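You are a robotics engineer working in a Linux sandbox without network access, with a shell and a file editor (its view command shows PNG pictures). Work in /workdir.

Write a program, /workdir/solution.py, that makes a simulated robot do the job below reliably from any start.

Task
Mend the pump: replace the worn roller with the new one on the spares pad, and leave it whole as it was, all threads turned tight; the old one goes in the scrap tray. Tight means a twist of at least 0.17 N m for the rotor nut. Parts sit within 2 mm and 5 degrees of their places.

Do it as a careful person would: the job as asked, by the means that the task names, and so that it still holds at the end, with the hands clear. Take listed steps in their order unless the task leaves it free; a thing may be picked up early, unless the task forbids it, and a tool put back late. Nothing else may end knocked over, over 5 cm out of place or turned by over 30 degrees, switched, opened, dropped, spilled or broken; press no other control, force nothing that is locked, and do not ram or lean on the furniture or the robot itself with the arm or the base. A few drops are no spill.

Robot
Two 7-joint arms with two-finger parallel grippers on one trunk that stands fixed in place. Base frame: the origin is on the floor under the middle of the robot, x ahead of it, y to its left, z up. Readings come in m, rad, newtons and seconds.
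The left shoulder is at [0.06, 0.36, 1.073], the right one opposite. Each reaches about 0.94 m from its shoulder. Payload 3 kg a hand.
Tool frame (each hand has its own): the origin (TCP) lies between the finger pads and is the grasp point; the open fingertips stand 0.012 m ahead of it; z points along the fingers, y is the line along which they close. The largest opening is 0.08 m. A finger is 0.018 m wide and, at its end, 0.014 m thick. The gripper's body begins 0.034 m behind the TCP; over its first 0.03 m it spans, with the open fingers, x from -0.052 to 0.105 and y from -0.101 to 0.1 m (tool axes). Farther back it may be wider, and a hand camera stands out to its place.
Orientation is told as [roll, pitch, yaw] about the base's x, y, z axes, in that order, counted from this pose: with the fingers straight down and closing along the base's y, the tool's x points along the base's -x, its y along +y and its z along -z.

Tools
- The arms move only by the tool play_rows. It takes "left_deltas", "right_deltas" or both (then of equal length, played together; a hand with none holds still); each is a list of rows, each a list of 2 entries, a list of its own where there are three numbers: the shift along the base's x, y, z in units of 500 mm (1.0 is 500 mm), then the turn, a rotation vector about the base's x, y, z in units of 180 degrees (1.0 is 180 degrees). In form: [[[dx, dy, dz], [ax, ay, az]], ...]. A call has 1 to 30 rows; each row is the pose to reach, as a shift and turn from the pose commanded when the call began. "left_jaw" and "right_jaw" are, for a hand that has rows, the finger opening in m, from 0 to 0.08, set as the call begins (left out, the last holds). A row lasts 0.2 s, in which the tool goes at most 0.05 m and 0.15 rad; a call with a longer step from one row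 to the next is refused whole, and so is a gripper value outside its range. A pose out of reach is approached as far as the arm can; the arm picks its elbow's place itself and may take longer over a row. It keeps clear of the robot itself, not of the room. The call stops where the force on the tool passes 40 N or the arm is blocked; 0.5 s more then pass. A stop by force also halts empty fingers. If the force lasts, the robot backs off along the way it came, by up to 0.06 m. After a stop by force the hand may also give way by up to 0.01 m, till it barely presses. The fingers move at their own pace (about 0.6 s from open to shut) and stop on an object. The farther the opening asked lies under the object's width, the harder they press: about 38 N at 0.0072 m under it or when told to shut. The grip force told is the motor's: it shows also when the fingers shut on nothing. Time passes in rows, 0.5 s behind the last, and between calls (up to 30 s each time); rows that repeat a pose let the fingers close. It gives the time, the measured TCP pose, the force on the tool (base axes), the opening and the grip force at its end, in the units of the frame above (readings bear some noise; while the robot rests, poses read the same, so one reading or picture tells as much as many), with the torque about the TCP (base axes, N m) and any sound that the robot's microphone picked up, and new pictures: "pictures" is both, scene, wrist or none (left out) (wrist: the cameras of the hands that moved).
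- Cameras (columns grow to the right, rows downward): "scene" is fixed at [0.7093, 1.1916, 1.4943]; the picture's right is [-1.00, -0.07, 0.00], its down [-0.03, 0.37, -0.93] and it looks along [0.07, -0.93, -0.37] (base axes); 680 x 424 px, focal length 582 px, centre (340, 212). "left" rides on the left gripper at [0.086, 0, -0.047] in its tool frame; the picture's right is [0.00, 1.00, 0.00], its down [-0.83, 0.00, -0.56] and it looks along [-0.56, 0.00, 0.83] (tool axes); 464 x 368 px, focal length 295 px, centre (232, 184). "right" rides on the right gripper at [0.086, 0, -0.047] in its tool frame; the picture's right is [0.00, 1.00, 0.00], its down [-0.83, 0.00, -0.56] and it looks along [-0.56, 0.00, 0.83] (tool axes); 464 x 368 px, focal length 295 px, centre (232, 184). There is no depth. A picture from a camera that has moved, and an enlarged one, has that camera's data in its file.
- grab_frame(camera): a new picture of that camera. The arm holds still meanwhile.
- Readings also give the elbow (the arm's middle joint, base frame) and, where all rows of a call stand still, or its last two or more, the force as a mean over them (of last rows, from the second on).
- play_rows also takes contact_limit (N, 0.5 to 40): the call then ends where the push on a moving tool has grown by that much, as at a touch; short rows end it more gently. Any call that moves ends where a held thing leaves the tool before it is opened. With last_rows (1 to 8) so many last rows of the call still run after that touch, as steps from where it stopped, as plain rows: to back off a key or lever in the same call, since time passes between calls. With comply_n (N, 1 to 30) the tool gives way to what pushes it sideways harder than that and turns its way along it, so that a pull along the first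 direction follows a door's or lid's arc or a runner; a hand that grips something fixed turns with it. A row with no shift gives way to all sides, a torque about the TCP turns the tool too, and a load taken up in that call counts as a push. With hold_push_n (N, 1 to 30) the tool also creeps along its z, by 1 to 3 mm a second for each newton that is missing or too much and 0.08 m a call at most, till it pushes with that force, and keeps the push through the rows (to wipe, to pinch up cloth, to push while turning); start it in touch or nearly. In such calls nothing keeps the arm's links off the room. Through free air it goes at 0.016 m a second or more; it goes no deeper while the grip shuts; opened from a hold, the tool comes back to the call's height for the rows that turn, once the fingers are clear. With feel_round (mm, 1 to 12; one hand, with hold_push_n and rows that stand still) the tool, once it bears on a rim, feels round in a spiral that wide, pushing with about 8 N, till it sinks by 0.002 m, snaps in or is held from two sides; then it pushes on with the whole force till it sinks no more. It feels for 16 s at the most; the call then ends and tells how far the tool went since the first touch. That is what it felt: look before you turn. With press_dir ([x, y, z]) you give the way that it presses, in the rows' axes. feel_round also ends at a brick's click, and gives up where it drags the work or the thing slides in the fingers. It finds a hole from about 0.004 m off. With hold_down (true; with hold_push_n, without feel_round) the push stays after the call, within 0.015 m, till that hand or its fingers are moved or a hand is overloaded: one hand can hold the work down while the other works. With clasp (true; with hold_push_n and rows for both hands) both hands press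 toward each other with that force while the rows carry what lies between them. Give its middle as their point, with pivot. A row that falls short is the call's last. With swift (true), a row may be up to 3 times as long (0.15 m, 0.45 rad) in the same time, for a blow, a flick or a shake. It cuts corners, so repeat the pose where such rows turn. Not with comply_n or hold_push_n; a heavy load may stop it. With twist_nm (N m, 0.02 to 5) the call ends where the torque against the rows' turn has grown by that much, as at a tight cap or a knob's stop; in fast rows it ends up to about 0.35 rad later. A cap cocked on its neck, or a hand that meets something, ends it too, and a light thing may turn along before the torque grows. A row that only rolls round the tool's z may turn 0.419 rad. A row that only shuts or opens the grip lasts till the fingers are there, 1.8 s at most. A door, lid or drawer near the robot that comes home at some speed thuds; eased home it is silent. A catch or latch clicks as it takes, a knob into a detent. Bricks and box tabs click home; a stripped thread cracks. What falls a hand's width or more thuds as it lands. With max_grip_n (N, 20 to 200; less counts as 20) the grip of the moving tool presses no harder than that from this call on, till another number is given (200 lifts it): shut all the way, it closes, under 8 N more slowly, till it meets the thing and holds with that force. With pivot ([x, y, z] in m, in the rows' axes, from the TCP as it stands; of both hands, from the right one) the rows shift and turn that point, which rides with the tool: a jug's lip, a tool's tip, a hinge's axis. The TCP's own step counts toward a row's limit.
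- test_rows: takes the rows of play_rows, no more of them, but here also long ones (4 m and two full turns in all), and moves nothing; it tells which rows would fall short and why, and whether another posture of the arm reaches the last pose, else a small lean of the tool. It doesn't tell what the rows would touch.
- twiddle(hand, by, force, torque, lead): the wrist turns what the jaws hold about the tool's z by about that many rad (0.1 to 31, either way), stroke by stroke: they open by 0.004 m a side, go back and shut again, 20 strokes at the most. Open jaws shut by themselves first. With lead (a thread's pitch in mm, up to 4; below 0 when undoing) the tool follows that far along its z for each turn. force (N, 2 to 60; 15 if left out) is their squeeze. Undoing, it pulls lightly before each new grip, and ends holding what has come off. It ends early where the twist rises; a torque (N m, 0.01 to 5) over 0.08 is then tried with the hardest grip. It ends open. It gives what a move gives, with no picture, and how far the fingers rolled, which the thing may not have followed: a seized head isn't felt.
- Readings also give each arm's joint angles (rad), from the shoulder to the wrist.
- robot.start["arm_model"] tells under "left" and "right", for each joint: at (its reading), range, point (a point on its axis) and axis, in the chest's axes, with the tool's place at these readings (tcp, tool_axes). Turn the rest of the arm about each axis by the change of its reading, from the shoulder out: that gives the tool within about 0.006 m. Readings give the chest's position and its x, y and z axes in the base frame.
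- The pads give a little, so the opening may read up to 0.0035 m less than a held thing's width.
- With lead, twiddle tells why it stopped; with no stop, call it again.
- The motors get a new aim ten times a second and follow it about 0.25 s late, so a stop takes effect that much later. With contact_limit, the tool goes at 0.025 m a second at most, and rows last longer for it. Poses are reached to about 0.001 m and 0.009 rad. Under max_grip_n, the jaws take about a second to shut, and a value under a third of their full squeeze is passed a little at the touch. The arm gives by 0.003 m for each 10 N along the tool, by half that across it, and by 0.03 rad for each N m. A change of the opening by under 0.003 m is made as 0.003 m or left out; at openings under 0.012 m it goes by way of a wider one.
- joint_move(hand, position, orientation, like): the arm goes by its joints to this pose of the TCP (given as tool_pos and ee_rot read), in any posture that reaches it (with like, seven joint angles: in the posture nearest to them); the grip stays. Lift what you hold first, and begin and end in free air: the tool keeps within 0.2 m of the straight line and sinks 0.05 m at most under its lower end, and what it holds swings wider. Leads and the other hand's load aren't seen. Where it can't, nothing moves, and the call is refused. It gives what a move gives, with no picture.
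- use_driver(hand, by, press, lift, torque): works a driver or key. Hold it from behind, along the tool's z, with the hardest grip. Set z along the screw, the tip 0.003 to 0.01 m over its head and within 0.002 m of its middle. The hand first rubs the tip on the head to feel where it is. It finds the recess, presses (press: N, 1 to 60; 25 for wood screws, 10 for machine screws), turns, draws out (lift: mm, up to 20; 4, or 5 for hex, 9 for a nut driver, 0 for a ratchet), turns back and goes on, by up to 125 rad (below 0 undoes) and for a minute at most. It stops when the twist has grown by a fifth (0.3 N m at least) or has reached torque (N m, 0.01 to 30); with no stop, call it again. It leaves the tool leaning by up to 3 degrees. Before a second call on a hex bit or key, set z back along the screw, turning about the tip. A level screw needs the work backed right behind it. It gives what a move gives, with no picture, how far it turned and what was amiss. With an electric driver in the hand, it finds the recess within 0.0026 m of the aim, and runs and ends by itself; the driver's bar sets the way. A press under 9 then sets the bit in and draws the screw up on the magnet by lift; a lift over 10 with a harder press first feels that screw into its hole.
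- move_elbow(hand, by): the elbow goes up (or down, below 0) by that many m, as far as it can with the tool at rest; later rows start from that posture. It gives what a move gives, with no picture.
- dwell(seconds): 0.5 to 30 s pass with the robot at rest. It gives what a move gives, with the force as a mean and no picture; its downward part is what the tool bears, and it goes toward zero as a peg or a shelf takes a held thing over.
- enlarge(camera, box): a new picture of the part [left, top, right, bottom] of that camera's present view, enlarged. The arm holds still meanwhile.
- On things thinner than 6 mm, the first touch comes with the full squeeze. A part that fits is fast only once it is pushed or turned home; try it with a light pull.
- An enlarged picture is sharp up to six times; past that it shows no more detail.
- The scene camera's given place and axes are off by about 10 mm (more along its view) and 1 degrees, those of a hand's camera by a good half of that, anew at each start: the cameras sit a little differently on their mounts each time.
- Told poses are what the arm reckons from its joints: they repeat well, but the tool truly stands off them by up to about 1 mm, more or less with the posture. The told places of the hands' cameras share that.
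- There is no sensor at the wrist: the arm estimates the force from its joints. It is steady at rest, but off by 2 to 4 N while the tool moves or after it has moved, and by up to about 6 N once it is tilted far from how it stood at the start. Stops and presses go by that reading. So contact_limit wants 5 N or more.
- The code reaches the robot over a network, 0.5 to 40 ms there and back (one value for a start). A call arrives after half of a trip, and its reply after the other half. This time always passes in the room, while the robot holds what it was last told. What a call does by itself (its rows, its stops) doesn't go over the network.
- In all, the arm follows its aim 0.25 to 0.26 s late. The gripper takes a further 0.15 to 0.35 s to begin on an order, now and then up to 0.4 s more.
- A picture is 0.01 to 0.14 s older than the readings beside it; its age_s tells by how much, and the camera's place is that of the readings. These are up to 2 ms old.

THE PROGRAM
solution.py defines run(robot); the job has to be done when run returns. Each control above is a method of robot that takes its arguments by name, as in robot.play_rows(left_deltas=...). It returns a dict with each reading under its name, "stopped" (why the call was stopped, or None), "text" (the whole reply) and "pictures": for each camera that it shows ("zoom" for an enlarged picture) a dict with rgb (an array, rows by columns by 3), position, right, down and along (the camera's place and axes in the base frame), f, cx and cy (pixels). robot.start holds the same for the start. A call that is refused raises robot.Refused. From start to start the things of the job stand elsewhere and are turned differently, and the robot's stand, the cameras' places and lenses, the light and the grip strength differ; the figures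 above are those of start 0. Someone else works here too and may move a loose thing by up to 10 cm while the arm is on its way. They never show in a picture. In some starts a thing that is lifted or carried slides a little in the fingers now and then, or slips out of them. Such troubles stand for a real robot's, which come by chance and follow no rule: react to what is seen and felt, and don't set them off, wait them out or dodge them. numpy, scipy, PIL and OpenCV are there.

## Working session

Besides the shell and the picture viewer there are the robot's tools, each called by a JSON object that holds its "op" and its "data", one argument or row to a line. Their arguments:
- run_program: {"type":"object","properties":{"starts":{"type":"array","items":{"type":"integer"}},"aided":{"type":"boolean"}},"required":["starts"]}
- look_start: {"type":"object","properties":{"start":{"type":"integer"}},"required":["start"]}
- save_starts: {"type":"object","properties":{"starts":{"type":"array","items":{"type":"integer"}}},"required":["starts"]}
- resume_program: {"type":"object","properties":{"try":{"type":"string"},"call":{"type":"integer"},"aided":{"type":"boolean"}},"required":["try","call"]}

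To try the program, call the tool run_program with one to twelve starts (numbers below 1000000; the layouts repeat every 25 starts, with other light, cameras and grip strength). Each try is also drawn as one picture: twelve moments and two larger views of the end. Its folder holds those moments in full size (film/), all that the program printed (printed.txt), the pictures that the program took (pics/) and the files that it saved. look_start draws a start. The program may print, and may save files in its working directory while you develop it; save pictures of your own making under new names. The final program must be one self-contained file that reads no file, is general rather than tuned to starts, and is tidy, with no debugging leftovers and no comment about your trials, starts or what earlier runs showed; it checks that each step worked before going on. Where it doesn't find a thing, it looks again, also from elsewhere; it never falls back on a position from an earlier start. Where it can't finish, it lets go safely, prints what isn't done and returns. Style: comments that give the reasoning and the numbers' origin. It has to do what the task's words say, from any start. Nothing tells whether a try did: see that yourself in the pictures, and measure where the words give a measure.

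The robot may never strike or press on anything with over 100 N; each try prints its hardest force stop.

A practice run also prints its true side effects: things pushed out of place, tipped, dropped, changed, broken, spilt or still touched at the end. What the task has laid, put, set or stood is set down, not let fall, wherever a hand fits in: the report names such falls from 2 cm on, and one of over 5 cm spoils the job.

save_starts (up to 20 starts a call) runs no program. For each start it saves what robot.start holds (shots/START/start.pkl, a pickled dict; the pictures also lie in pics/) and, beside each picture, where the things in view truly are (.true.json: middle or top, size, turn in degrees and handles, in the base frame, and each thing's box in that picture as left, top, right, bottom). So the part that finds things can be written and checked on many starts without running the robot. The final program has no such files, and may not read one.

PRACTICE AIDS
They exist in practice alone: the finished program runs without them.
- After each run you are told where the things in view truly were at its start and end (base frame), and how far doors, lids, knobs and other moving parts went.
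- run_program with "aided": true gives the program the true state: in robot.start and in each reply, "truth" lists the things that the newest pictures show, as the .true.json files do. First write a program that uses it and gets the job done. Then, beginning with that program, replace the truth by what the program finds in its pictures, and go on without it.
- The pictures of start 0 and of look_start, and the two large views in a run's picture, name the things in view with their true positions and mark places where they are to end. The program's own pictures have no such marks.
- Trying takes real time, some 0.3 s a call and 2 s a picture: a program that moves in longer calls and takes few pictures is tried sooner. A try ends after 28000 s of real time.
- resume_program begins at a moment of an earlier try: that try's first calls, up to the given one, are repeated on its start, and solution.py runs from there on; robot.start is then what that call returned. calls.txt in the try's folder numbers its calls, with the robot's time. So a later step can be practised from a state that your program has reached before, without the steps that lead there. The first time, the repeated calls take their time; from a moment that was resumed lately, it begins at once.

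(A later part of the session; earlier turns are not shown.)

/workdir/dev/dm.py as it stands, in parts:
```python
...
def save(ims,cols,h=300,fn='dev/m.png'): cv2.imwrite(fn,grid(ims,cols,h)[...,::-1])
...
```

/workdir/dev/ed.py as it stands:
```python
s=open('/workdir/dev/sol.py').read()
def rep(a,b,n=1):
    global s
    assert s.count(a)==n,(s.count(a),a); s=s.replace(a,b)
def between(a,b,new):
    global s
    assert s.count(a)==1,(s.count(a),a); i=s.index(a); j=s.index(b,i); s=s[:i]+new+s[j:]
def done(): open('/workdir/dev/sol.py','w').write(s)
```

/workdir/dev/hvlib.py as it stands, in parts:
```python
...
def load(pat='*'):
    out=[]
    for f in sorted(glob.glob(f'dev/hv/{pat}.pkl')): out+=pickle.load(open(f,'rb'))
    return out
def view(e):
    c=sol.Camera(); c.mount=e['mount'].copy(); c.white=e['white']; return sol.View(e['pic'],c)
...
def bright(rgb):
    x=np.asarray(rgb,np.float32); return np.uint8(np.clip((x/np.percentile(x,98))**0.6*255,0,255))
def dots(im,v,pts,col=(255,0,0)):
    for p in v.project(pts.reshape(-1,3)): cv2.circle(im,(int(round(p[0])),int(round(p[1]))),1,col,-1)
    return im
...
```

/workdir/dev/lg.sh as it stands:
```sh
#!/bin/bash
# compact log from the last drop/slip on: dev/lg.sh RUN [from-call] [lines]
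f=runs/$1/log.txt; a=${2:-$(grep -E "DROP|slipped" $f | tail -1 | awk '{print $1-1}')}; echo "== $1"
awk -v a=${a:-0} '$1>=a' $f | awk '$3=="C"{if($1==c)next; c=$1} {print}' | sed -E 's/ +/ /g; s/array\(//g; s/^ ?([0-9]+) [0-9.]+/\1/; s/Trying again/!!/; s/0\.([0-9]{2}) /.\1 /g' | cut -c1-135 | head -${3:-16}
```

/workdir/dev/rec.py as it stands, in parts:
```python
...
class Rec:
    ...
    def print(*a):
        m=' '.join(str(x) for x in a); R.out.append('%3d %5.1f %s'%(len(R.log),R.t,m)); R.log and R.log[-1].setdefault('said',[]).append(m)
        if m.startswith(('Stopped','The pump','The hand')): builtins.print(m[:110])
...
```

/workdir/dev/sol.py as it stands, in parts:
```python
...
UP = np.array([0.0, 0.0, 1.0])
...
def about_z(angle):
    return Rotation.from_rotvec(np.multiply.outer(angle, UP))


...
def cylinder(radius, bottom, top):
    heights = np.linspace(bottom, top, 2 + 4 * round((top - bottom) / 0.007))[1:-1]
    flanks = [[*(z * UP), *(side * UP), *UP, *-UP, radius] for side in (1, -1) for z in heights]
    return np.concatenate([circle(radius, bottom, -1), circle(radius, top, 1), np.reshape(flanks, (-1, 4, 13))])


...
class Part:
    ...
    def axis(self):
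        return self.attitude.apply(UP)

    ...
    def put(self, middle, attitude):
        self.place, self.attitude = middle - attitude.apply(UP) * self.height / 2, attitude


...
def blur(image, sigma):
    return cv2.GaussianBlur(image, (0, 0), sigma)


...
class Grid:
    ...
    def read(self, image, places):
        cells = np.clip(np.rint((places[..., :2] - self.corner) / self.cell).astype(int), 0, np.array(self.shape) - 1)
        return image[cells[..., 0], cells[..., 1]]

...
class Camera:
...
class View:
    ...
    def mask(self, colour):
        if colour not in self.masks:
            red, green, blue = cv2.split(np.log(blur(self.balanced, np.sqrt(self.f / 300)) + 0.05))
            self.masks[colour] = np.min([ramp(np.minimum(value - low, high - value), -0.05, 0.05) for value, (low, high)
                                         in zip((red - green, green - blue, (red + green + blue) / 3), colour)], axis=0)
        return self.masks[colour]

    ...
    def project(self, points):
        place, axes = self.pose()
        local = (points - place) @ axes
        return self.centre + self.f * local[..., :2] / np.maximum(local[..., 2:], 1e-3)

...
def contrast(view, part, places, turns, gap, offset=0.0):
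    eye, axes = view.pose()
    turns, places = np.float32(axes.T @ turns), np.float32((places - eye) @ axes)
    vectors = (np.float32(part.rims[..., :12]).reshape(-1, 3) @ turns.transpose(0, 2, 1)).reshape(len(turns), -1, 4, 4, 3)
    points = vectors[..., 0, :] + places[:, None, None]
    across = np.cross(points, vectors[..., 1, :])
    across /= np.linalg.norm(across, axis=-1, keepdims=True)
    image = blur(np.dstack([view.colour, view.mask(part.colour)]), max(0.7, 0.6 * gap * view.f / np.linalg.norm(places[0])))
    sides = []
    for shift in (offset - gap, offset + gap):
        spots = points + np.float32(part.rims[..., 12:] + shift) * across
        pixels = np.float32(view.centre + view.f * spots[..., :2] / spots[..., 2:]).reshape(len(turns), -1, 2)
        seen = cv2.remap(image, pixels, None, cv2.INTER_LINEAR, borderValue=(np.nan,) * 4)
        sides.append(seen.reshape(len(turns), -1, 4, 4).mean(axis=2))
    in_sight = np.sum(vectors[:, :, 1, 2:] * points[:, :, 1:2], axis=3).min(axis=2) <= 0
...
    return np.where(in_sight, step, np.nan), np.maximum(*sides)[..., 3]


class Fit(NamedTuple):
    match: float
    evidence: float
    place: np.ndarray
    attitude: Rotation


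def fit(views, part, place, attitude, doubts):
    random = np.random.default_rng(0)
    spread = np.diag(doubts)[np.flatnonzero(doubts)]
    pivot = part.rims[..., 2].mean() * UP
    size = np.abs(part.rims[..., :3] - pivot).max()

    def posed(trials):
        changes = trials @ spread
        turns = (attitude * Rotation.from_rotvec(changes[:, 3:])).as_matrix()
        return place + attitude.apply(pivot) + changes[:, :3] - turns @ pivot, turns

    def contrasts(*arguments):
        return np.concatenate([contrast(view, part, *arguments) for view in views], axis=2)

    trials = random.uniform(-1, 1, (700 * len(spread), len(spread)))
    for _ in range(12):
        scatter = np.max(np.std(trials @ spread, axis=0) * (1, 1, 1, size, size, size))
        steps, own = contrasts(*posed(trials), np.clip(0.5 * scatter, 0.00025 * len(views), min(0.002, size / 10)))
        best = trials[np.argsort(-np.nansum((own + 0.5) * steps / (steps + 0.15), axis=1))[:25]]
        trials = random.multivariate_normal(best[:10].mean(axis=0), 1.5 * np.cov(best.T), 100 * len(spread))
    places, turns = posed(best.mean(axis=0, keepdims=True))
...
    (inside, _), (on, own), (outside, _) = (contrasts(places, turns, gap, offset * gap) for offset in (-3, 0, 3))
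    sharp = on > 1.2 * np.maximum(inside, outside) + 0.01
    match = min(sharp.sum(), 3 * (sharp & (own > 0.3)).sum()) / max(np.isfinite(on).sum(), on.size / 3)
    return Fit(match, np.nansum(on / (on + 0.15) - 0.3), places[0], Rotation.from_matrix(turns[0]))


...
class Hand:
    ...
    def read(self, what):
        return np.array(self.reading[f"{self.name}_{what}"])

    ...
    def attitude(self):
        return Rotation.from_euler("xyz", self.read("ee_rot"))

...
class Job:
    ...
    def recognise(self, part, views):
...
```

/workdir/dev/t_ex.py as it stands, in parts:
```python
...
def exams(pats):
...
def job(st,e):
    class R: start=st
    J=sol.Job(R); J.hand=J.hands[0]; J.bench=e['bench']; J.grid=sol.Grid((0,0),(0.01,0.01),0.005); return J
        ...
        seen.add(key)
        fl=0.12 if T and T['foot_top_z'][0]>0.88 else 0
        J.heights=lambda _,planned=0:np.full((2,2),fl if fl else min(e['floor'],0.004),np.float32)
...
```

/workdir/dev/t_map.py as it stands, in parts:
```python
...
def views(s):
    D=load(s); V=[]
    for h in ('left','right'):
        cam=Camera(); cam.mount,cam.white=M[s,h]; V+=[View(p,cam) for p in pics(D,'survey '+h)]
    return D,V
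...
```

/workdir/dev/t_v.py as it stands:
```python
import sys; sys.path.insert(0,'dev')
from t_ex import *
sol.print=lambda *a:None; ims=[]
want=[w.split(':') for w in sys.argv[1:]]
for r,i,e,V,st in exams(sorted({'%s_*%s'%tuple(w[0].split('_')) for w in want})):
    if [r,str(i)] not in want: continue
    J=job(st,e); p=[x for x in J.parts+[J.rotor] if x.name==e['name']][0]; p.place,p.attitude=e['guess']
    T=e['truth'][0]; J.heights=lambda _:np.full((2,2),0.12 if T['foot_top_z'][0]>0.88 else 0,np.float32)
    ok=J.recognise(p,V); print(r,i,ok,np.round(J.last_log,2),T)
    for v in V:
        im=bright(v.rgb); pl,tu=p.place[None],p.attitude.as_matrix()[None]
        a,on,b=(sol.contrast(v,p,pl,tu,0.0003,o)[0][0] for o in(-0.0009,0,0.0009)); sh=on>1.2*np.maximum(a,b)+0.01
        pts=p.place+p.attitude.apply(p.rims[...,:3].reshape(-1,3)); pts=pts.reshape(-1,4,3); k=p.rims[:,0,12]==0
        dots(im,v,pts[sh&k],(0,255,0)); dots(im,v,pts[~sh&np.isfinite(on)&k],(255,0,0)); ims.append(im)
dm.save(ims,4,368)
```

{"op": "run_program", "data": {
  "starts": [135,125,129,141],
  "aided": true
}}

```text
start 135: the program ran to its end; ended at 1052 s after 600 calls; force stops 0; side effects: none; picture: runs/024_start135/film.png
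truly, at the start (base frame, m): roller middle [0.717, 0.044, 0.947], turned -90.0 degrees; roller middle [0.717, -0.004, 0.947], turned -90.0 degrees; roller middle [0.606, 0.219, 0.886], turned -72.0 degrees; rotor plate middle [0.696, 0.02, 0.969], turned -90.0 degrees; rotor nut middle [0.703, 0.02, 0.984], turned -90.0 degrees; pump guard middle [0.703, 0.02, 0.972], turned -90.0 degrees; worn roller middle [0.675, 0.02, 0.947], turned -90.0 degrees; scrap top [0.668, -0.18, 0.874], turned -90.0 degrees; spares pad middle [0.649, 0.196, 0.871], turned -97.0 degrees; scrap tray middle [0.668, -0.18, 0.882], turned -90.0 degrees
truly, at the end (base frame, m): roller middle [0.716, 0.045, 0.947], turned -89.0 degrees; roller middle [0.675, 0.02, 0.947], turned -71.0 degrees; rotor plate middle [0.706, 0.015, 0.969], turned 31.0 degrees; rotor nut middle [0.702, 0.02, 0.984], turned 168.0 degrees; pump guard middle [0.702, 0.02, 0.972], turned -88.0 degrees; worn roller middle [0.659, -0.182, 0.888], turned -130.0 degrees; scrap top [0.666, -0.182, 0.874], turned -89.0 degrees
truly, parts that move: left lab cupboard door turns from 0 (shut) to 108 (open) degrees: 0 at the start, 0 to 0 on the way, 0 at the end; right lab cupboard door turns from 0 (shut) to 108 (open) degrees: 0 at the start, 0 to 0 on the way, 0 at the end
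The pump is mended.

start 125: the program ran to its end; ended at 436 s after 245 calls; force stops 0; side effects: pp worn was dropped, not set down; picture: runs/024_start125/film.png
truly, at the start (base frame, m): roller middle [0.817, 0.144, 0.947], turned -90.0 degrees; roller middle [0.817, 0.096, 0.947], turned -90.0 degrees; roller middle [0.851, 0.29, 0.884], turned 70.0 degrees; rotor plate middle [0.796, 0.12, 0.969], turned -90.0 degrees; rotor nut middle [0.803, 0.12, 0.984], turned -90.0 degrees; pump guard middle [0.803, 0.12, 0.972], turned -90.0 degrees; worn roller middle [0.775, 0.12, 0.947], turned -90.0 degrees; scrap top [0.768, -0.08, 0.874], turned -90.0 degrees; scrap tray middle [0.768, -0.08, 0.882], turned -90.0 degrees; spares pad middle [0.758, 0.3, 0.871], turned -90.0 degrees; peristaltic pump middle [0.795, 0.12, 0.93], turned -90.0 degrees
truly, at the end (base frame, m): roller middle [0.817, 0.144, 0.947], turned -89.0 degrees; roller middle [0.817, 0.096, 0.947], turned -90.0 degrees; roller middle [0.851, 0.29, 0.884], turned 70.0 degrees; rotor plate middle [0.746, 0.295, 0.881], turned -40.0 degrees; rotor nut middle [0.793, 0.24, 0.877], turned 12.0 degrees; pump guard middle [0.803, 0.488, 0.922], turned -96.0 degrees; worn roller middle [0.888, 0.026, 0.881], turned 12.0 degrees; scrap top [0.768, -0.082, 0.874], turned -91.0 degrees
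truly, parts that move: left lab cupboard door turns from 0 (shut) to 108 (open) degrees: 0 at the start, 0 to 0 on the way, 0 at the end
Stopped: the worn roller is not to be found. Not done: put the worn roller in the scrap tray; fit the new roll

start 129: the program ran to its end; ended at 547 s after 296 calls; force stops 0; side effects: none; picture: runs/024_start129/film.png
truly, at the start (base frame, m): roller middle [0.767, -0.006, 0.947], turned -90.0 degrees; roller middle [0.767, -0.054, 0.947], turned -90.0 degrees; roller middle [0.747, -0.146, 0.884], turned 105.0 degrees; rotor plate middle [0.746, -0.03, 0.969], turned -90.0 degrees; rotor nut middle [0.753, -0.03, 0.984], turned -90.0 degrees; pump guard middle [0.753, -0.03, 0.972], turned -90.0 degrees; worn roller middle [0.725, -0.03, 0.947], turned -90.0 degrees; scrap top [0.718, -0.23, 0.874], turned -90.0 degrees; spares pad middle [0.708, 0.15, 0.871], turned -90.0 degrees; scrap tray middle [0.718, -0.23, 0.882], turned -90.0 degrees; peristaltic pump middle [0.745, -0.03, 0.93], turned -90.0 degrees
truly, at the end (base frame, m): roller middle [0.767, -0.006, 0.947], turned -90.0 degrees; roller middle [0.767, -0.054, 0.947], turned -90.0 degrees; roller middle [0.734, -0.121, 0.88], turned 67.0 degrees; rotor plate middle [0.839, -0.192, 0.878], turned 142.0 degrees; rotor nut middle [0.697, -0.341, 0.877], turned -69.0 degrees; pump guard middle [0.832, -0.391, 0.922], turned -78.0 degrees; worn roller middle [0.676, -0.202, 0.888], turned -92.0 degrees; scrap top [0.684, -0.202, 0.874], turned -96.0 degrees
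truly, parts that move: right lab cupboard door turns from 0 (shut) to 108 (open) degrees: 0 at the start, 0 to 0 on the way, 0 at the end
Stopped: the new roller is not to be found. Not done: fit the new roller; refit the rotor plate; refit and tig

start 141: the program ran to its end; ended at 745 s after 421 calls; force stops 7, the hardest at 53 N; side effects: none; picture: runs/024_start141/film.png
truly, at the start (base frame, m): roller middle [0.717, 0.044, 0.947], turned -90.0 degrees; roller middle [0.717, -0.004, 0.947], turned -90.0 degrees; roller middle [0.825, 0.15, 0.884], turned 96.0 degrees; rotor plate middle [0.696, 0.02, 0.969], turned -90.0 degrees; rotor nut middle [0.703, 0.02, 0.984], turned -90.0 degrees; pump guard middle [0.703, 0.02, 0.972], turned -90.0 degrees; worn roller middle [0.675, 0.02, 0.947], turned -90.0 degrees; scrap top [0.668, -0.18, 0.874], turned -90.0 degrees; spares pad middle [0.658, 0.2, 0.871], turned -90.0 degrees; scrap tray middle [0.668, -0.18, 0.882], turned -90.0 degrees; peristaltic pump middle [0.695, 0.02, 0.93], turned -90.0 degrees
truly, at the end (base frame, m): roller middle [0.717, 0.044, 0.947], turned -90.0 degrees; roller middle [0.717, -0.004, 0.947], turned -90.0 degrees; roller middle [0.689, 0.031, 0.947], turned 96.0 degrees; rotor plate middle [0.646, 0.201, 0.881], turned -161.0 degrees; rotor nut middle [0.757, 0.187, 0.877], turned 157.0 degrees; pump guard middle [0.782, 0.346, 0.922], turned -90.0 degrees; worn roller middle [0.662, -0.18, 0.888], turned -137.0 degrees; scrap top [0.668, -0.18, 0.874], turned -90.0 degrees
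truly, parts that move: left lab cupboard door turns from 0 (shut) to 108 (open) degrees: 0 at the start, 0 to 0 on the way, 0 at the end; right lab cupboard door turns from 0 (shut) to 108 (open) degrees: 0 at the start, 0 to 0 on the way, 0 at the end
Stopped: stopped in row 1 (left hand): the force on the tool passed its limit at 40 N (the readings are from a
```

```bash
cd /workdir; grep -hE "DROP|Trying" runs/024_start135/log.txt runs/024_start129/log.txt | sed -E 's/ +/ /g; s/Trying again/!!/' | cut -c1-90; dev/lg.sh 024_start125 "" 12;  dev/lg.sh 024_start129 262 9; dev/lg.sh 024_start141 "" 30
```

```text
 45 71.5 DROP guard [ 0.001 -0. 0.084]
 46 73.8 !!: the guard slipped out of the fingers.
141 238.2 DROP rotor plate [0.015 0.117 0.134]
142 240.6 !!: the rotor plate slipped out of the fingers.
201 349.1 DROP worn roller [-0.028 -0. 0.135]
202 351.7 !!: the worn roller slipped out of the fingers.
313 541.5 DROP rotor plate [ 0. -0.001 0.13 ]
314 543.7 !!: the rotor plate slipped out of the fingers.
338 608.9 !!: the rotor plate did not come to rest where it should.
342 618.1 !!: the rotor plate did not come to rest where it should.
346 627.4 !!: the rotor plate did not come to rest where it should.
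402 733.5 DROP rotor nut [0.001 0. 0.13 ]
403 735.5 !!: the rotor nut slipped out of the fingers.
536 957.0 DROP guard [0.064 0.386 0.135]
537 960.0 !!: the guard slipped out of the fingers.
 47 76.3 DROP guard [ 0.071 -0.323 0.136]
 48 81.1 !!: the guard slipped out of the fingers.
145 249.4 DROP rotor plate [ 0.068 -0.149 0.134]
146 252.5 !!: the rotor plate slipped out of the fingers.
220 379.4 DROP new roller [-0.016 -0.065 0.134]
221 381.2 !!: the new roller slipped out of the fingers.
== 024_start125
195 P worn roller [ 0.759 -0.082 0.904] [ 0. -10. 0.] cost .35 0.45
195 DROP worn roller [-0.037 -0.109 0.134]
196 !!: the worn roller slipped out of the fingers.
204 C worn roller [0.881 0.022 0.871] 0.60
208 E worn roller 35:17 49:22 52:19 56:20 53:20 38:20 False
208 true [0.888, 0.026, 0.881] tilt 90 yaw 12.0 REJECTED
212 E worn roller 5:12 31:11 5:14 28:14 41:13 37:13 False
212 true [0.888, 0.026, 0.881] tilt 90 yaw 12.0 REJECTED
226 C worn roller [0.878 0.022 0.871] 0.56
240 C worn roller [0.878 0.022 0.871] 0.54
240 Stopped: the worn roller is not to be found. Not done: put the worn roller in the scrap tray; fit the new roller; refit the rotor p
== 024_start129
265 C new roller [ 0.699 -0.343 .87 ] 0.81
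269 E new roller 30:11 39:17 39:16 38:17 23:9 45:16 False
269 true [0.734, -0.121, 0.88] tilt 90 yaw 67.0 REJECTED
273 E new roller 19:7 47:18 42:17 42:19 25:11 33:10 False
273 true [0.734, -0.121, 0.88] tilt 90 yaw 67.0 REJECTED
277 E new roller 44:7 34:11 36:7 34:10 30:10 28:9 False
277 true [0.734, -0.121, 0.88] tilt 90 yaw 67.0 REJECTED
291 C new roller [ 0.699 -0.343 .87 ] 0.81
291 Stopped: the new roller is not to be found. Not done: fit the new roller; refit the rotor plate; refit and tighten the rotor nut; r
== 024_start141
295 DROP new roller [-0.028 0.001 0.134]
296 !!: the new roller slipped out of the fingers.
304 C new roller [0.716 0.042 0.933] 0.71
308 E new roller 66:28 70:28 85:28 ([0.6889, 0.0307, 0.947 ]), [ 0.01, 0.02, -1. ]))
308 true [0.689, 0.031, 0.947] tilt 0 yaw 96.0 ok
308 P new roller [0.689 .03 .96 ] [60. -1. 0.] cost .30 0.70
311 M new roller [0.6892 0.0305 0.933 ] d[ 0.2 -0.4] yaw -3.113 q0.84
313 !!: stopped in row 1 (left hand): the force on the tool passed its limit at 53 N (the readings are from after the stop); the comman
318 E new roller 79:24 ([0.6893, 0.0305, 0.9474]), [0., 0., 1.]))
318 true [0.689, 0.031, 0.947] tilt 0 yaw 96.0 ok
318 P new roller [0.689 0.031 .96 ] [60. 0. 0.] cost .30 0.70
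321 M new roller [0.6893 .03 0.9334] d[-0.1 -0.6] yaw -3.113 q0.78
323 !!: stopped in row 1 (left hand): the force on the tool passed its limit at 52 N (the readings are from after the stop); the comman
328 E new roller 19:7 39:17 40:14 29:13 43:17 30:15 False
328 true [0.689, 0.031, 0.947] tilt 0 yaw 96.0 REJECTED
335 C new roller [0.716 0.042 0.933] 0.67
339 E new roller 58:24 59:25 76:26 33:12 27:13 61:23 ([0.6892, 0.0307, 0.9462]), [ 0. , 0.01, -1. ]))
339 true [0.689, 0.031, 0.947] tilt 0 yaw 96.0 ok
339 P new roller [0.689 0.031 0.959] [60. -0. 0.] cost .30 0.70
342 M new roller [0.6898 0.0312 0.9322] d[0.5 0.3] yaw -3.099 q0.84
343 !!: stopped in row 1 (left hand): the force on the tool passed its limit at 42 N (the readings are from after the stop); the comman
348 E new roller 76:24 ([0.6888, 0.0304, 0.9474]), [0., 0., 1.]))
348 true [0.689, 0.031, 0.947] tilt 0 yaw 96.0 ok
348 P new roller [0.689 .03 .96 ] [60. 0. 0.] cost .30 0.70
351 M new roller [0.6892 0.0304 0.9334] d[ 0.4 -0. ] yaw -3.099 q0.72
353 !!: stopped in row 1 (left hand): the force on the tool passed its limit at 46 N (the readings are from after the stop); the comman
358 E new roller 25:10 30:17 39:15 41:15 33:15 42:18 False
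358 true [0.689, 0.031, 0.947] tilt 0 yaw 96.0 REJECTED
365 C new roller [ 0.722 -0.005 .92 ] 0.63
369 E new roller 68:26 68:27 41:15 33:15 33:12 28:12 ([ 0.717 , -0.0048, 0.9462]), [0., 0., 1.]))
```

View /workdir/runs/024_start129/film.png

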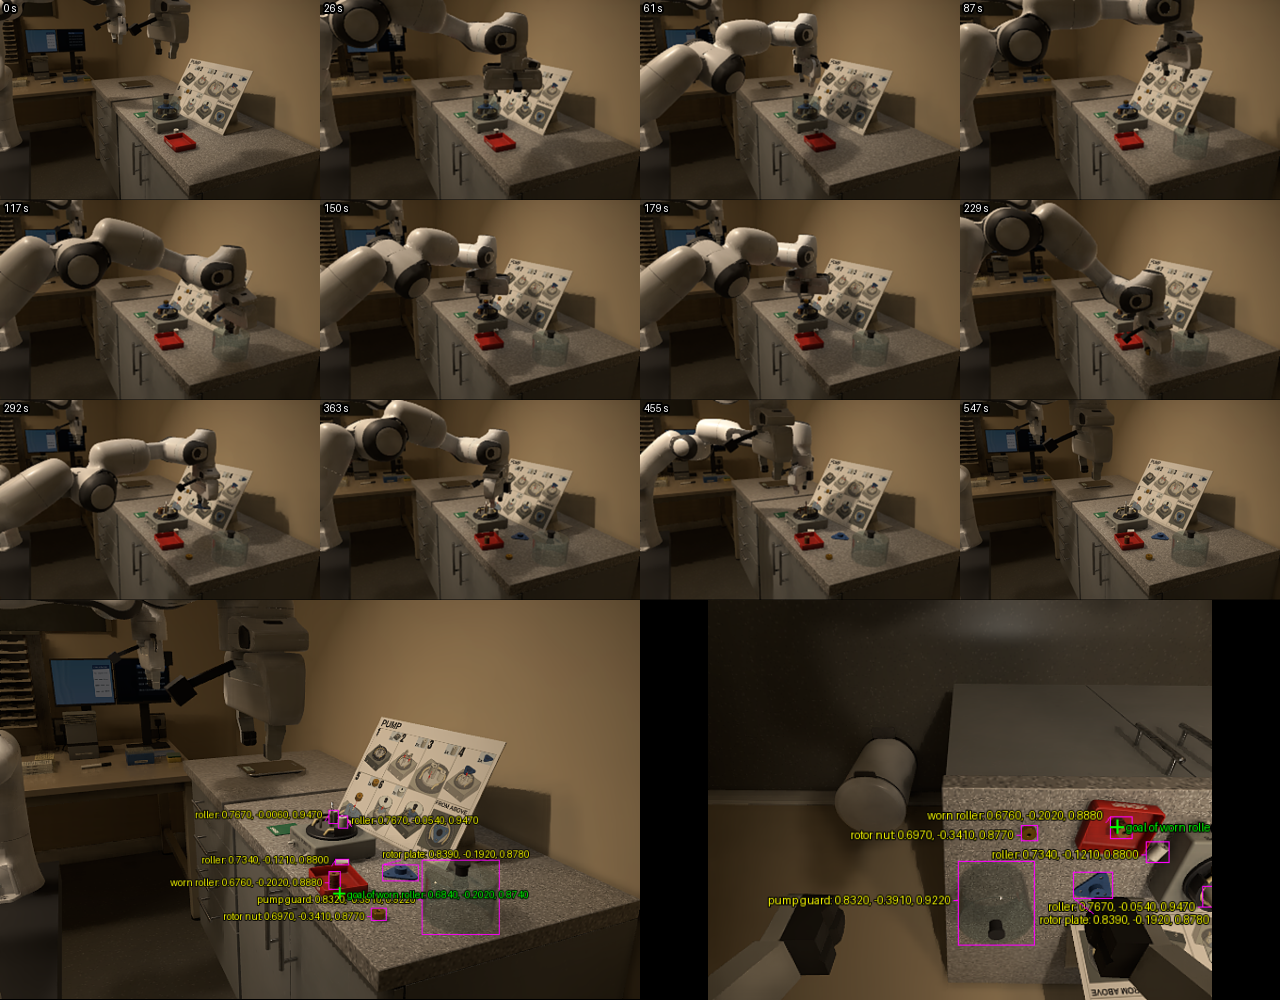

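```bash
cd /workdir; sed -i 's/J.heights=lambda _:/J.heights=lambda _,planned=0:/; s/print(r,i,ok,np.round(J.last_log,2),T)/print(r,i,ok,*J.last_log,T["centre"])/; s/^sol.print=.*/sol.print=lambda *a:None; ims=[]; sol.MATCH=0/' dev/t_v.py; sed -i 's/a,on,b=(sol.contrast(v,p,pl,tu,0.0003,o)\[0\]\[0\] for o in(-0.0009,0,0.0009))/gp=max(0.0003,1.8*np.linalg.norm(pl-v.told_place)\/v.f); a,on,b=(sol.contrast(v,p,pl,tu,gp,o*gp)[0][0] for o in(-3,0,3))/' dev/t_v.py
cat >> dev/t_v.py <<'E'
if want[0][0]=='024_125':
    L=pickle.load(open('runs/024_start129/data.pkl','rb'))['log']
    for l in [l for l in L[221:232] if l['call']=='grab_frame'][:2]: ims.append(bright(l['rep']['pictures']['right']['rgb']))
    dm.save(ims,4,368)
E
python3 dev/t_v.py 024_125:208; dev/lg.sh 024_start129 221 8; grep " C " runs/024_start129/log.txt | tail -12 | cut -c1-70
```

```text
024_125 208 True 35:17 49:22 52:19 56:20 53:20 38:20 [0.888, 0.026, 0.881]
== 024_start129
221 !!: the new roller slipped out of the fingers.
229 C new roller [ 0.768 -0.057 0.933] 0.56
233 E new roller 64:26 56:26 35:16 30:14 38:16 45:17 ([ 0.7679, -0.0544, 0.9457]), [0., 0., 1.]))
233 true [0.734, -0.121, 0.88] tilt 90 yaw 67.0 REJECTED
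237 E new roller 67:28 69:28 34:15 25:15 34:15 44:22 ([ 0.7662, -0.0076, 0.9456]), [0., 0., 1.]))
237 true [0.734, -0.121, 0.88] tilt 90 yaw 67.0 REJECTED
241 E new roller 53:24 49:19 47:20 34:15 31:13 31:15 ([ 0.768 , -0.0547, 0.9465]), [0., 0., 1.]))
241 true [0.734, -0.121, 0.88] tilt 90 yaw 67.0 REJECTED
229 390.0 C new roller [ 0.768 -0.057  0.933] 0.56
229 390.0 C new roller [ 0.768 -0.009  0.933] 0.48
229 390.0 C new roller [ 0.796 -0.035  0.9  ] 0.34
229 390.0 C new roller [0.894 0.12  0.885] 0.28
265 483.4 C new roller [ 0.699 -0.343  0.87 ] 0.81
265 483.4 C new roller [ 0.768 -0.057  0.933] 0.64
265 483.4 C new roller [ 0.736 -0.114  0.87 ] 0.61
265 483.4 C new roller [ 0.684 -0.288  0.87 ] 0.51
291 540.9 C new roller [ 0.699 -0.343  0.87 ] 0.81
291 540.9 C new roller [ 0.767 -0.007  0.933] 0.52
291 540.9 C new roller [ 0.684 -0.288  0.87 ] 0.51
291 540.9 C new roller [ 0.768 -0.057  0.933] 0.50
```

View /workdir/dev/m.png

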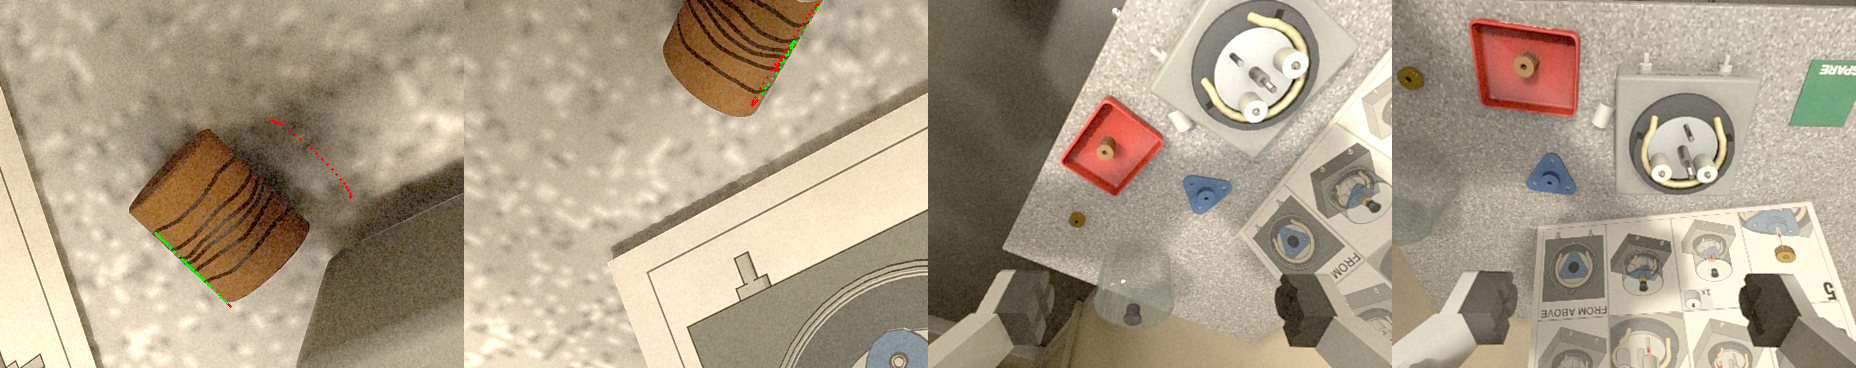

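```bash
cd /workdir; python3 dev/t_v.py 024_129:273 024_141:328
```

```text
024_129 273 True 19:7 47:18 42:17 42:19 25:11 33:10 [0.734, -0.121, 0.88]
024_141 328 True 19:7 39:17 40:14 29:13 43:17 30:15 [0.689, 0.031, 0.947]
```

View /workdir/dev/m.png

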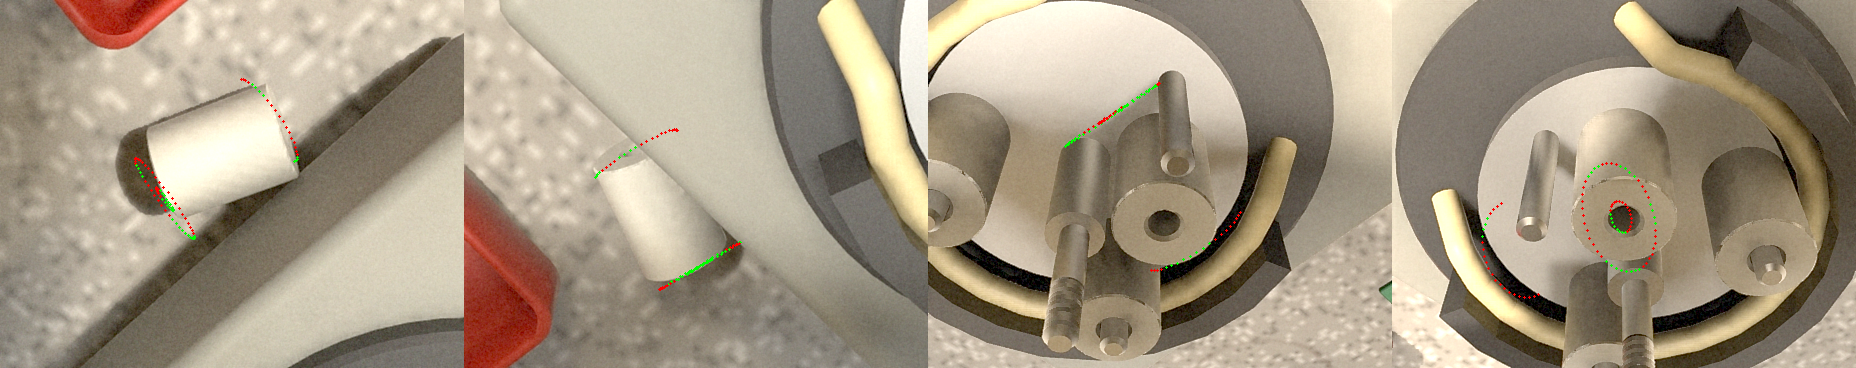

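```bash
cd /workdir; cp dev/sol.py dev/sol_a.py; python3 - <<'E'
exec(open('/workdir/dev/ed.py').read())
rep("2 + 4 * round((top - bottom) / 0.007))","2 + 4 * round((top - bottom) / 0.004))")
between("    across = np.cross(points, vectors[..., 1, :])","class Fit(NamedTuple)","""    across = np.cross(points / np.linalg.norm(points, axis=-1, keepdims=True), vectors[..., 1, :])
    length = np.linalg.norm(across, axis=-1, keepdims=True)
    image = blur(np.dstack([view.colour, view.mask(part.colour)]), max(0.7, 0.6 * gap * view.f / np.linalg.norm(places[0])))
    sides = []
    for shift in (offset - gap, offset + gap):
        spots = points + np.float32(part.rims[..., 12:] + shift) * across / length
        pixels = np.float32(view.centre + view.f * spots[..., :2] / spots[..., 2:]).reshape(len(turns), -1, 2)
        seen = cv2.remap(image, pixels, None, cv2.INTER_LINEAR, borderValue=(np.nan,) * 4)
        sides.append(seen.reshape(len(turns), -1, 4, 4).mean(axis=2))
    in_sight = np.sum(vectors[:, :, 1, 2:] * points[:, :, 1:2], axis=3).min(axis=2) <= 0
    step = np.linalg.norm((sides[1] - sides[0]) * (1, 1, 1, 0.5), axis=2)
    return np.nan_to_num([step, np.maximum(*sides)[..., 3], in_sight * length[:, :, 1, 0]])


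""")
between("    trials = random.uniform(-1, 1","    return Fit(","""    trials = random.uniform(-1, 1, (N0 * len(spread), len(spread)))
    extent = np.max(spread * (1, 1, 1, size, size, size))
    for scatter in S0 * len(trials) ** (-1 / len(spread)) * SH ** np.arange(12):
        step, own, length = contrasts(*posed(trials), np.clip(GF * scatter * extent, 0.00025 * len(views), size / 10))
        ranking = np.argsort(-np.sum(length * (own + 0.5) * (step / (step + 0.15) - B0), axis=1))
        best = trials[ranking[:len(trials) // 100 + KK]]
        trials = np.r_[best, random.choice(best, 100 * len(spread)) + random.normal(0, scatter, (100 * len(spread), len(spread)))]
    places, turns = posed(best[:5].mean(axis=0, keepdims=True))
    gap = max(0.0003, 1.8 * np.linalg.norm(place - views[0].told_place) / views[0].f)
    (inside, *_), (step, own, length), (outside, *_) = (contrasts(places, turns, gap, offset * gap) for offset in (-3, 0, 3))
    sharp = length * (step > 1.2 * np.maximum(inside, outside) + 0.01)
    match = min(sharp.sum(), 3 * sharp[own > 0.3].sum()) / length.sum()
""")
rep("np.nansum(on / (on + 0.15) - 0.3)","np.sum(length * (step / (step + 0.15) - 0.3))")
rep("class Fit(NamedTuple)","N0, S0, SH, GF, KK, B0 = 700, 1.0, 0.75, 1.0, 10, 0.0  #DEV\nclass Fit(NamedTuple)")
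done()
E
cat > dev/t_b.py <<'E'
"""benchmark recognise: python3 dev/t_b.py MODULE parts [k=v]"""
import sys,pickle,os,time,importlib,numpy as np; sys.path.insert(0,'dev')
sol=importlib.import_module(sys.argv[1]); sol.print=lambda *a:None
for a in sys.argv[3:]: k,v=a.split('='); setattr(sol,k,eval(v))
C=pickle.load(open('dev/hv/bench.pk','rb')); rng=np.random.default_rng(0); t0=time.time(); bad=[]; n=0; Q=[]; N=[]
for c in C['cases']:
    if not any(x in c['name'] for x in sys.argv[2].split(',')): continue
    class R: start=C['start']
    J=sol.Job(R); J.hand=J.hands[0]; J.bench=c['bench']; J.grid=sol.Grid((0,0),(0.01,0.01),0.005)
    p=[x for x in J.parts if x.name==c['name']][0]; V=[]
    for pic,m,w in c['views']: cam=sol.Camera(); cam.mount=m; cam.white=w; V.append(sol.View(pic,cam))
    T=c['truth']; J.heights=lambda _,planned=0:np.full((2,2),0.12 if not T or T['foot_top_z'][0]>0.88 else 0.003,np.float32)
    if T: p.put(T['centre']+rng.uniform(-1,1,3)*(0.007,0.007,0.01),sol.about_z(rng.uniform(-3,3)))
    else: p.place,p.attitude=c['guess']
    ok=J.recognise(p,V); q=max(int(x.split(':')[0]) for l in J.last_log for x in l.split('/'))
    if not T: N.append(q); ok and bad.append(('null',c['id'],c['name'][-6:],q)); continue
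    n+=1; tilt=np.degrees(np.arccos(np.clip(p.axis[2],-1,1))); tt=T['tilt']
    if 'roller' in p.name: tilt,tt=min(tilt,180-tilt),min(tt,180-tt)
    err=np.abs(p.middle-T['centre']).max()
    if ok and err<(0.01 if p.keyed else 0.005 if 'guard' in p.name else 0.003) and abs(tilt-tt)<9: Q.append(q)
    else: bad.append((c['id'],c['name'][-6:],T['tilt'],ok and (round(err*1000),round(tilt)),q))
print(*sys.argv[1:],'good %d/%d'%(len(Q),n),'q',np.percentile(Q,[0,10,50]),'null',sorted(N)[-4:],'%.0fs'%(time.time()-t0)); print('  ',*bad)
E
cat > dev/t_b0.py <<'E'
import sys; sys.path.insert(0,'dev')
from t_ex import *
cases=[]; seen={}
for r,i,e,V,st in exams(['02[1-9]_*','03*']):
    if e['name']=='rotor' or len(V)<2: continue
    g=e['guess'][0]; Ts=[t for t in e['truth']]
    T=min(Ts,key=lambda t:np.linalg.norm(t['centre']-g)) if Ts else None
    px=T and np.array([v.project(np.array(T['centre'])) for v in V]); inside=T and ((px>(110,90))&(px<(354,278))).all()
    if not inside:
        if T and np.linalg.norm(T['centre']-g)<0.09 or e['name']=='new roller' and g[2]>0.9: continue
        T=None
    key=(r[-3:],e['name'],T and (tuple(np.round(T['centre'],2)),T['tilt']//10)); seen[key]=seen.get(key,0)+1
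    if seen[key]>(2 if T and T['tilt']%180>10 else 1): continue
    cases.append(dict(id='%s:%d'%(r[1:],i),name=e['name'],truth=T,guess=e['guess'],bench=e['bench'],views=[(dict(rgb=v.rgb,f=v.f,cx=v.centre[0]+.5,cy=v.centre[1]+.5,position=v.told_place,**dict(zip(('right','down','along'),v.told_axes.as_matrix().T))),v.camera.mount,v.camera.white) for v in V]))
pickle.dump(dict(start=st,cases=cases),open('dev/hv/bench.pk','wb'))
from collections import Counter; print(Counter((c['name'],c['truth'] and min(c['truth']['tilt']//45,3)) for c in cases))
E
python3 dev/t_b0.py; export OMP_NUM_THREADS=1; (python3 dev/t_b.py sol_a roller,guard,nut > /tmp/a.txt & python3 dev/t_b.py sol roller,guard,nut > /tmp/b.txt; wait); cat /tmp/a.txt /tmp/b.txt
```

```text
Counter({('rotor plate', 0): 15, ('guard', 0): 13, ('worn roller', 0): 9, ('rotor nut', 0): 8, ('rotor plate', 3): 6, ('new roller', 0): 4, ('guard', None): 2, ('worn roller', None): 2, ('new roller', 3): 2, ('rotor plate', 1): 2, ('rotor nut', 3): 2, ('rotor plate', None): 1, ('new roller', None): 1, ('new roller', 2): 1})
sol_a roller,guard,nut good 29/39 q [60.  72.6 82. ] null [5, 7, 32, 53] 98s
   ('23_125:60', 'guard', 25, (7, 16), 69) ('23_141:259', 'roller', 0, (4, 0), 90) ('23_141:287', 'roller', 0, (4, 0), 79) ('23_141:321', 'or nut', 0, (4, 0), 92) ('23_141:341', 'or nut', 180, (4, 180), 73) ('23_141:365', 'or nut', 180, (4, 180), 60) ('24_125:61', 'guard', 12, (6, 7), 77) ('null', '24_129:241', 'roller', 53) ('24_129:273', 'roller', 90, False, 42) ('24_135:236', 'roller', 0, (4, 0), 97) ('24_141:258', 'roller', 0, (3, 0), 87)
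sol roller,guard,nut good 29/39 q [59.  72.8 82. ] null [7, 15, 35, 43] 117s
   ('23_125:60', 'guard', 25, (7, 16), 73) ('23_141:259', 'roller', 0, (4, 0), 91) ('23_141:287', 'roller', 0, (4, 0), 80) ('23_141:321', 'or nut', 0, (4, 0), 94) ('23_141:341', 'or nut', 180, (4, 180), 70) ('23_141:365', 'or nut', 180, (4, 180), 61) ('24_125:61', 'guard', 12, (6, 7), 76) ('24_129:273', 'roller', 90, False, 47) ('24_135:236', 'roller', 0, (4, 0), 97) ('24_141:258', 'roller', 0, (3, 0), 88)
```

```bash
cd /workdir; sed -i "s/0.12 if not T or T\['foot_top_z'\]\[0\]>0.88 else 0.003,/0.12 if not T or T['foot_top_z'][0]>0.88 else T['foot_top_z'][0]-0.87,/; s/0.005 if 'guard'/0.008 if 'guard'/; s/abs(tilt-tt)<9/abs(tilt-tt)<11/" dev/t_b.py
cat > dev/t_v2.py <<'E'
import sys; sys.path.insert(0,'dev')
from t_ex import *
from sol import *
ims=[]
for r,i,e,V,st in exams(['024_*129']):
    if i!=273: continue
    J=job(st,e); p=J.new; T=e['truth'][0]; print(T)
    for h in (T['yaw'],T['yaw']+90):
        p.put(np.array(T['centre']),Rotation.from_euler('ZY',(np.radians(h),np.pi/2))); f=fit(V,p,p.place,p.attitude,(.002,.002,.002,.1,.1,0)); print(f.match,f.evidence,f.place+f.attitude.apply(UP)*.014,f.attitude.apply(UP))
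        for v in V: im=bright(v.rgb); dots(im,v,f.place+f.attitude.apply(p.rims[p.rims[:,0,12]==0][...,:3].reshape(-1,3))); ims.append(im)
dm.save(ims,4,368)
E
python3 dev/t_v2.py
```

```text
{'name': 'roller', 'centre': [0.734, -0.121, 0.88], 'size': [0.021, 0.021, 0.028], 'yaw': 67.0, 'tilt': 90, 'foot_top_z': [0.865, 0.895]}
0.2809173112797213 1.795629268544378 [ 0.73561601 -0.11873087  0.88222574] [0.32872227 0.91885016 0.21830267]
0.51283656926905 15.839752669576328 [ 0.73387668 -0.121884    0.88239083] [-0.92107809  0.38659583 -0.04646299]
```

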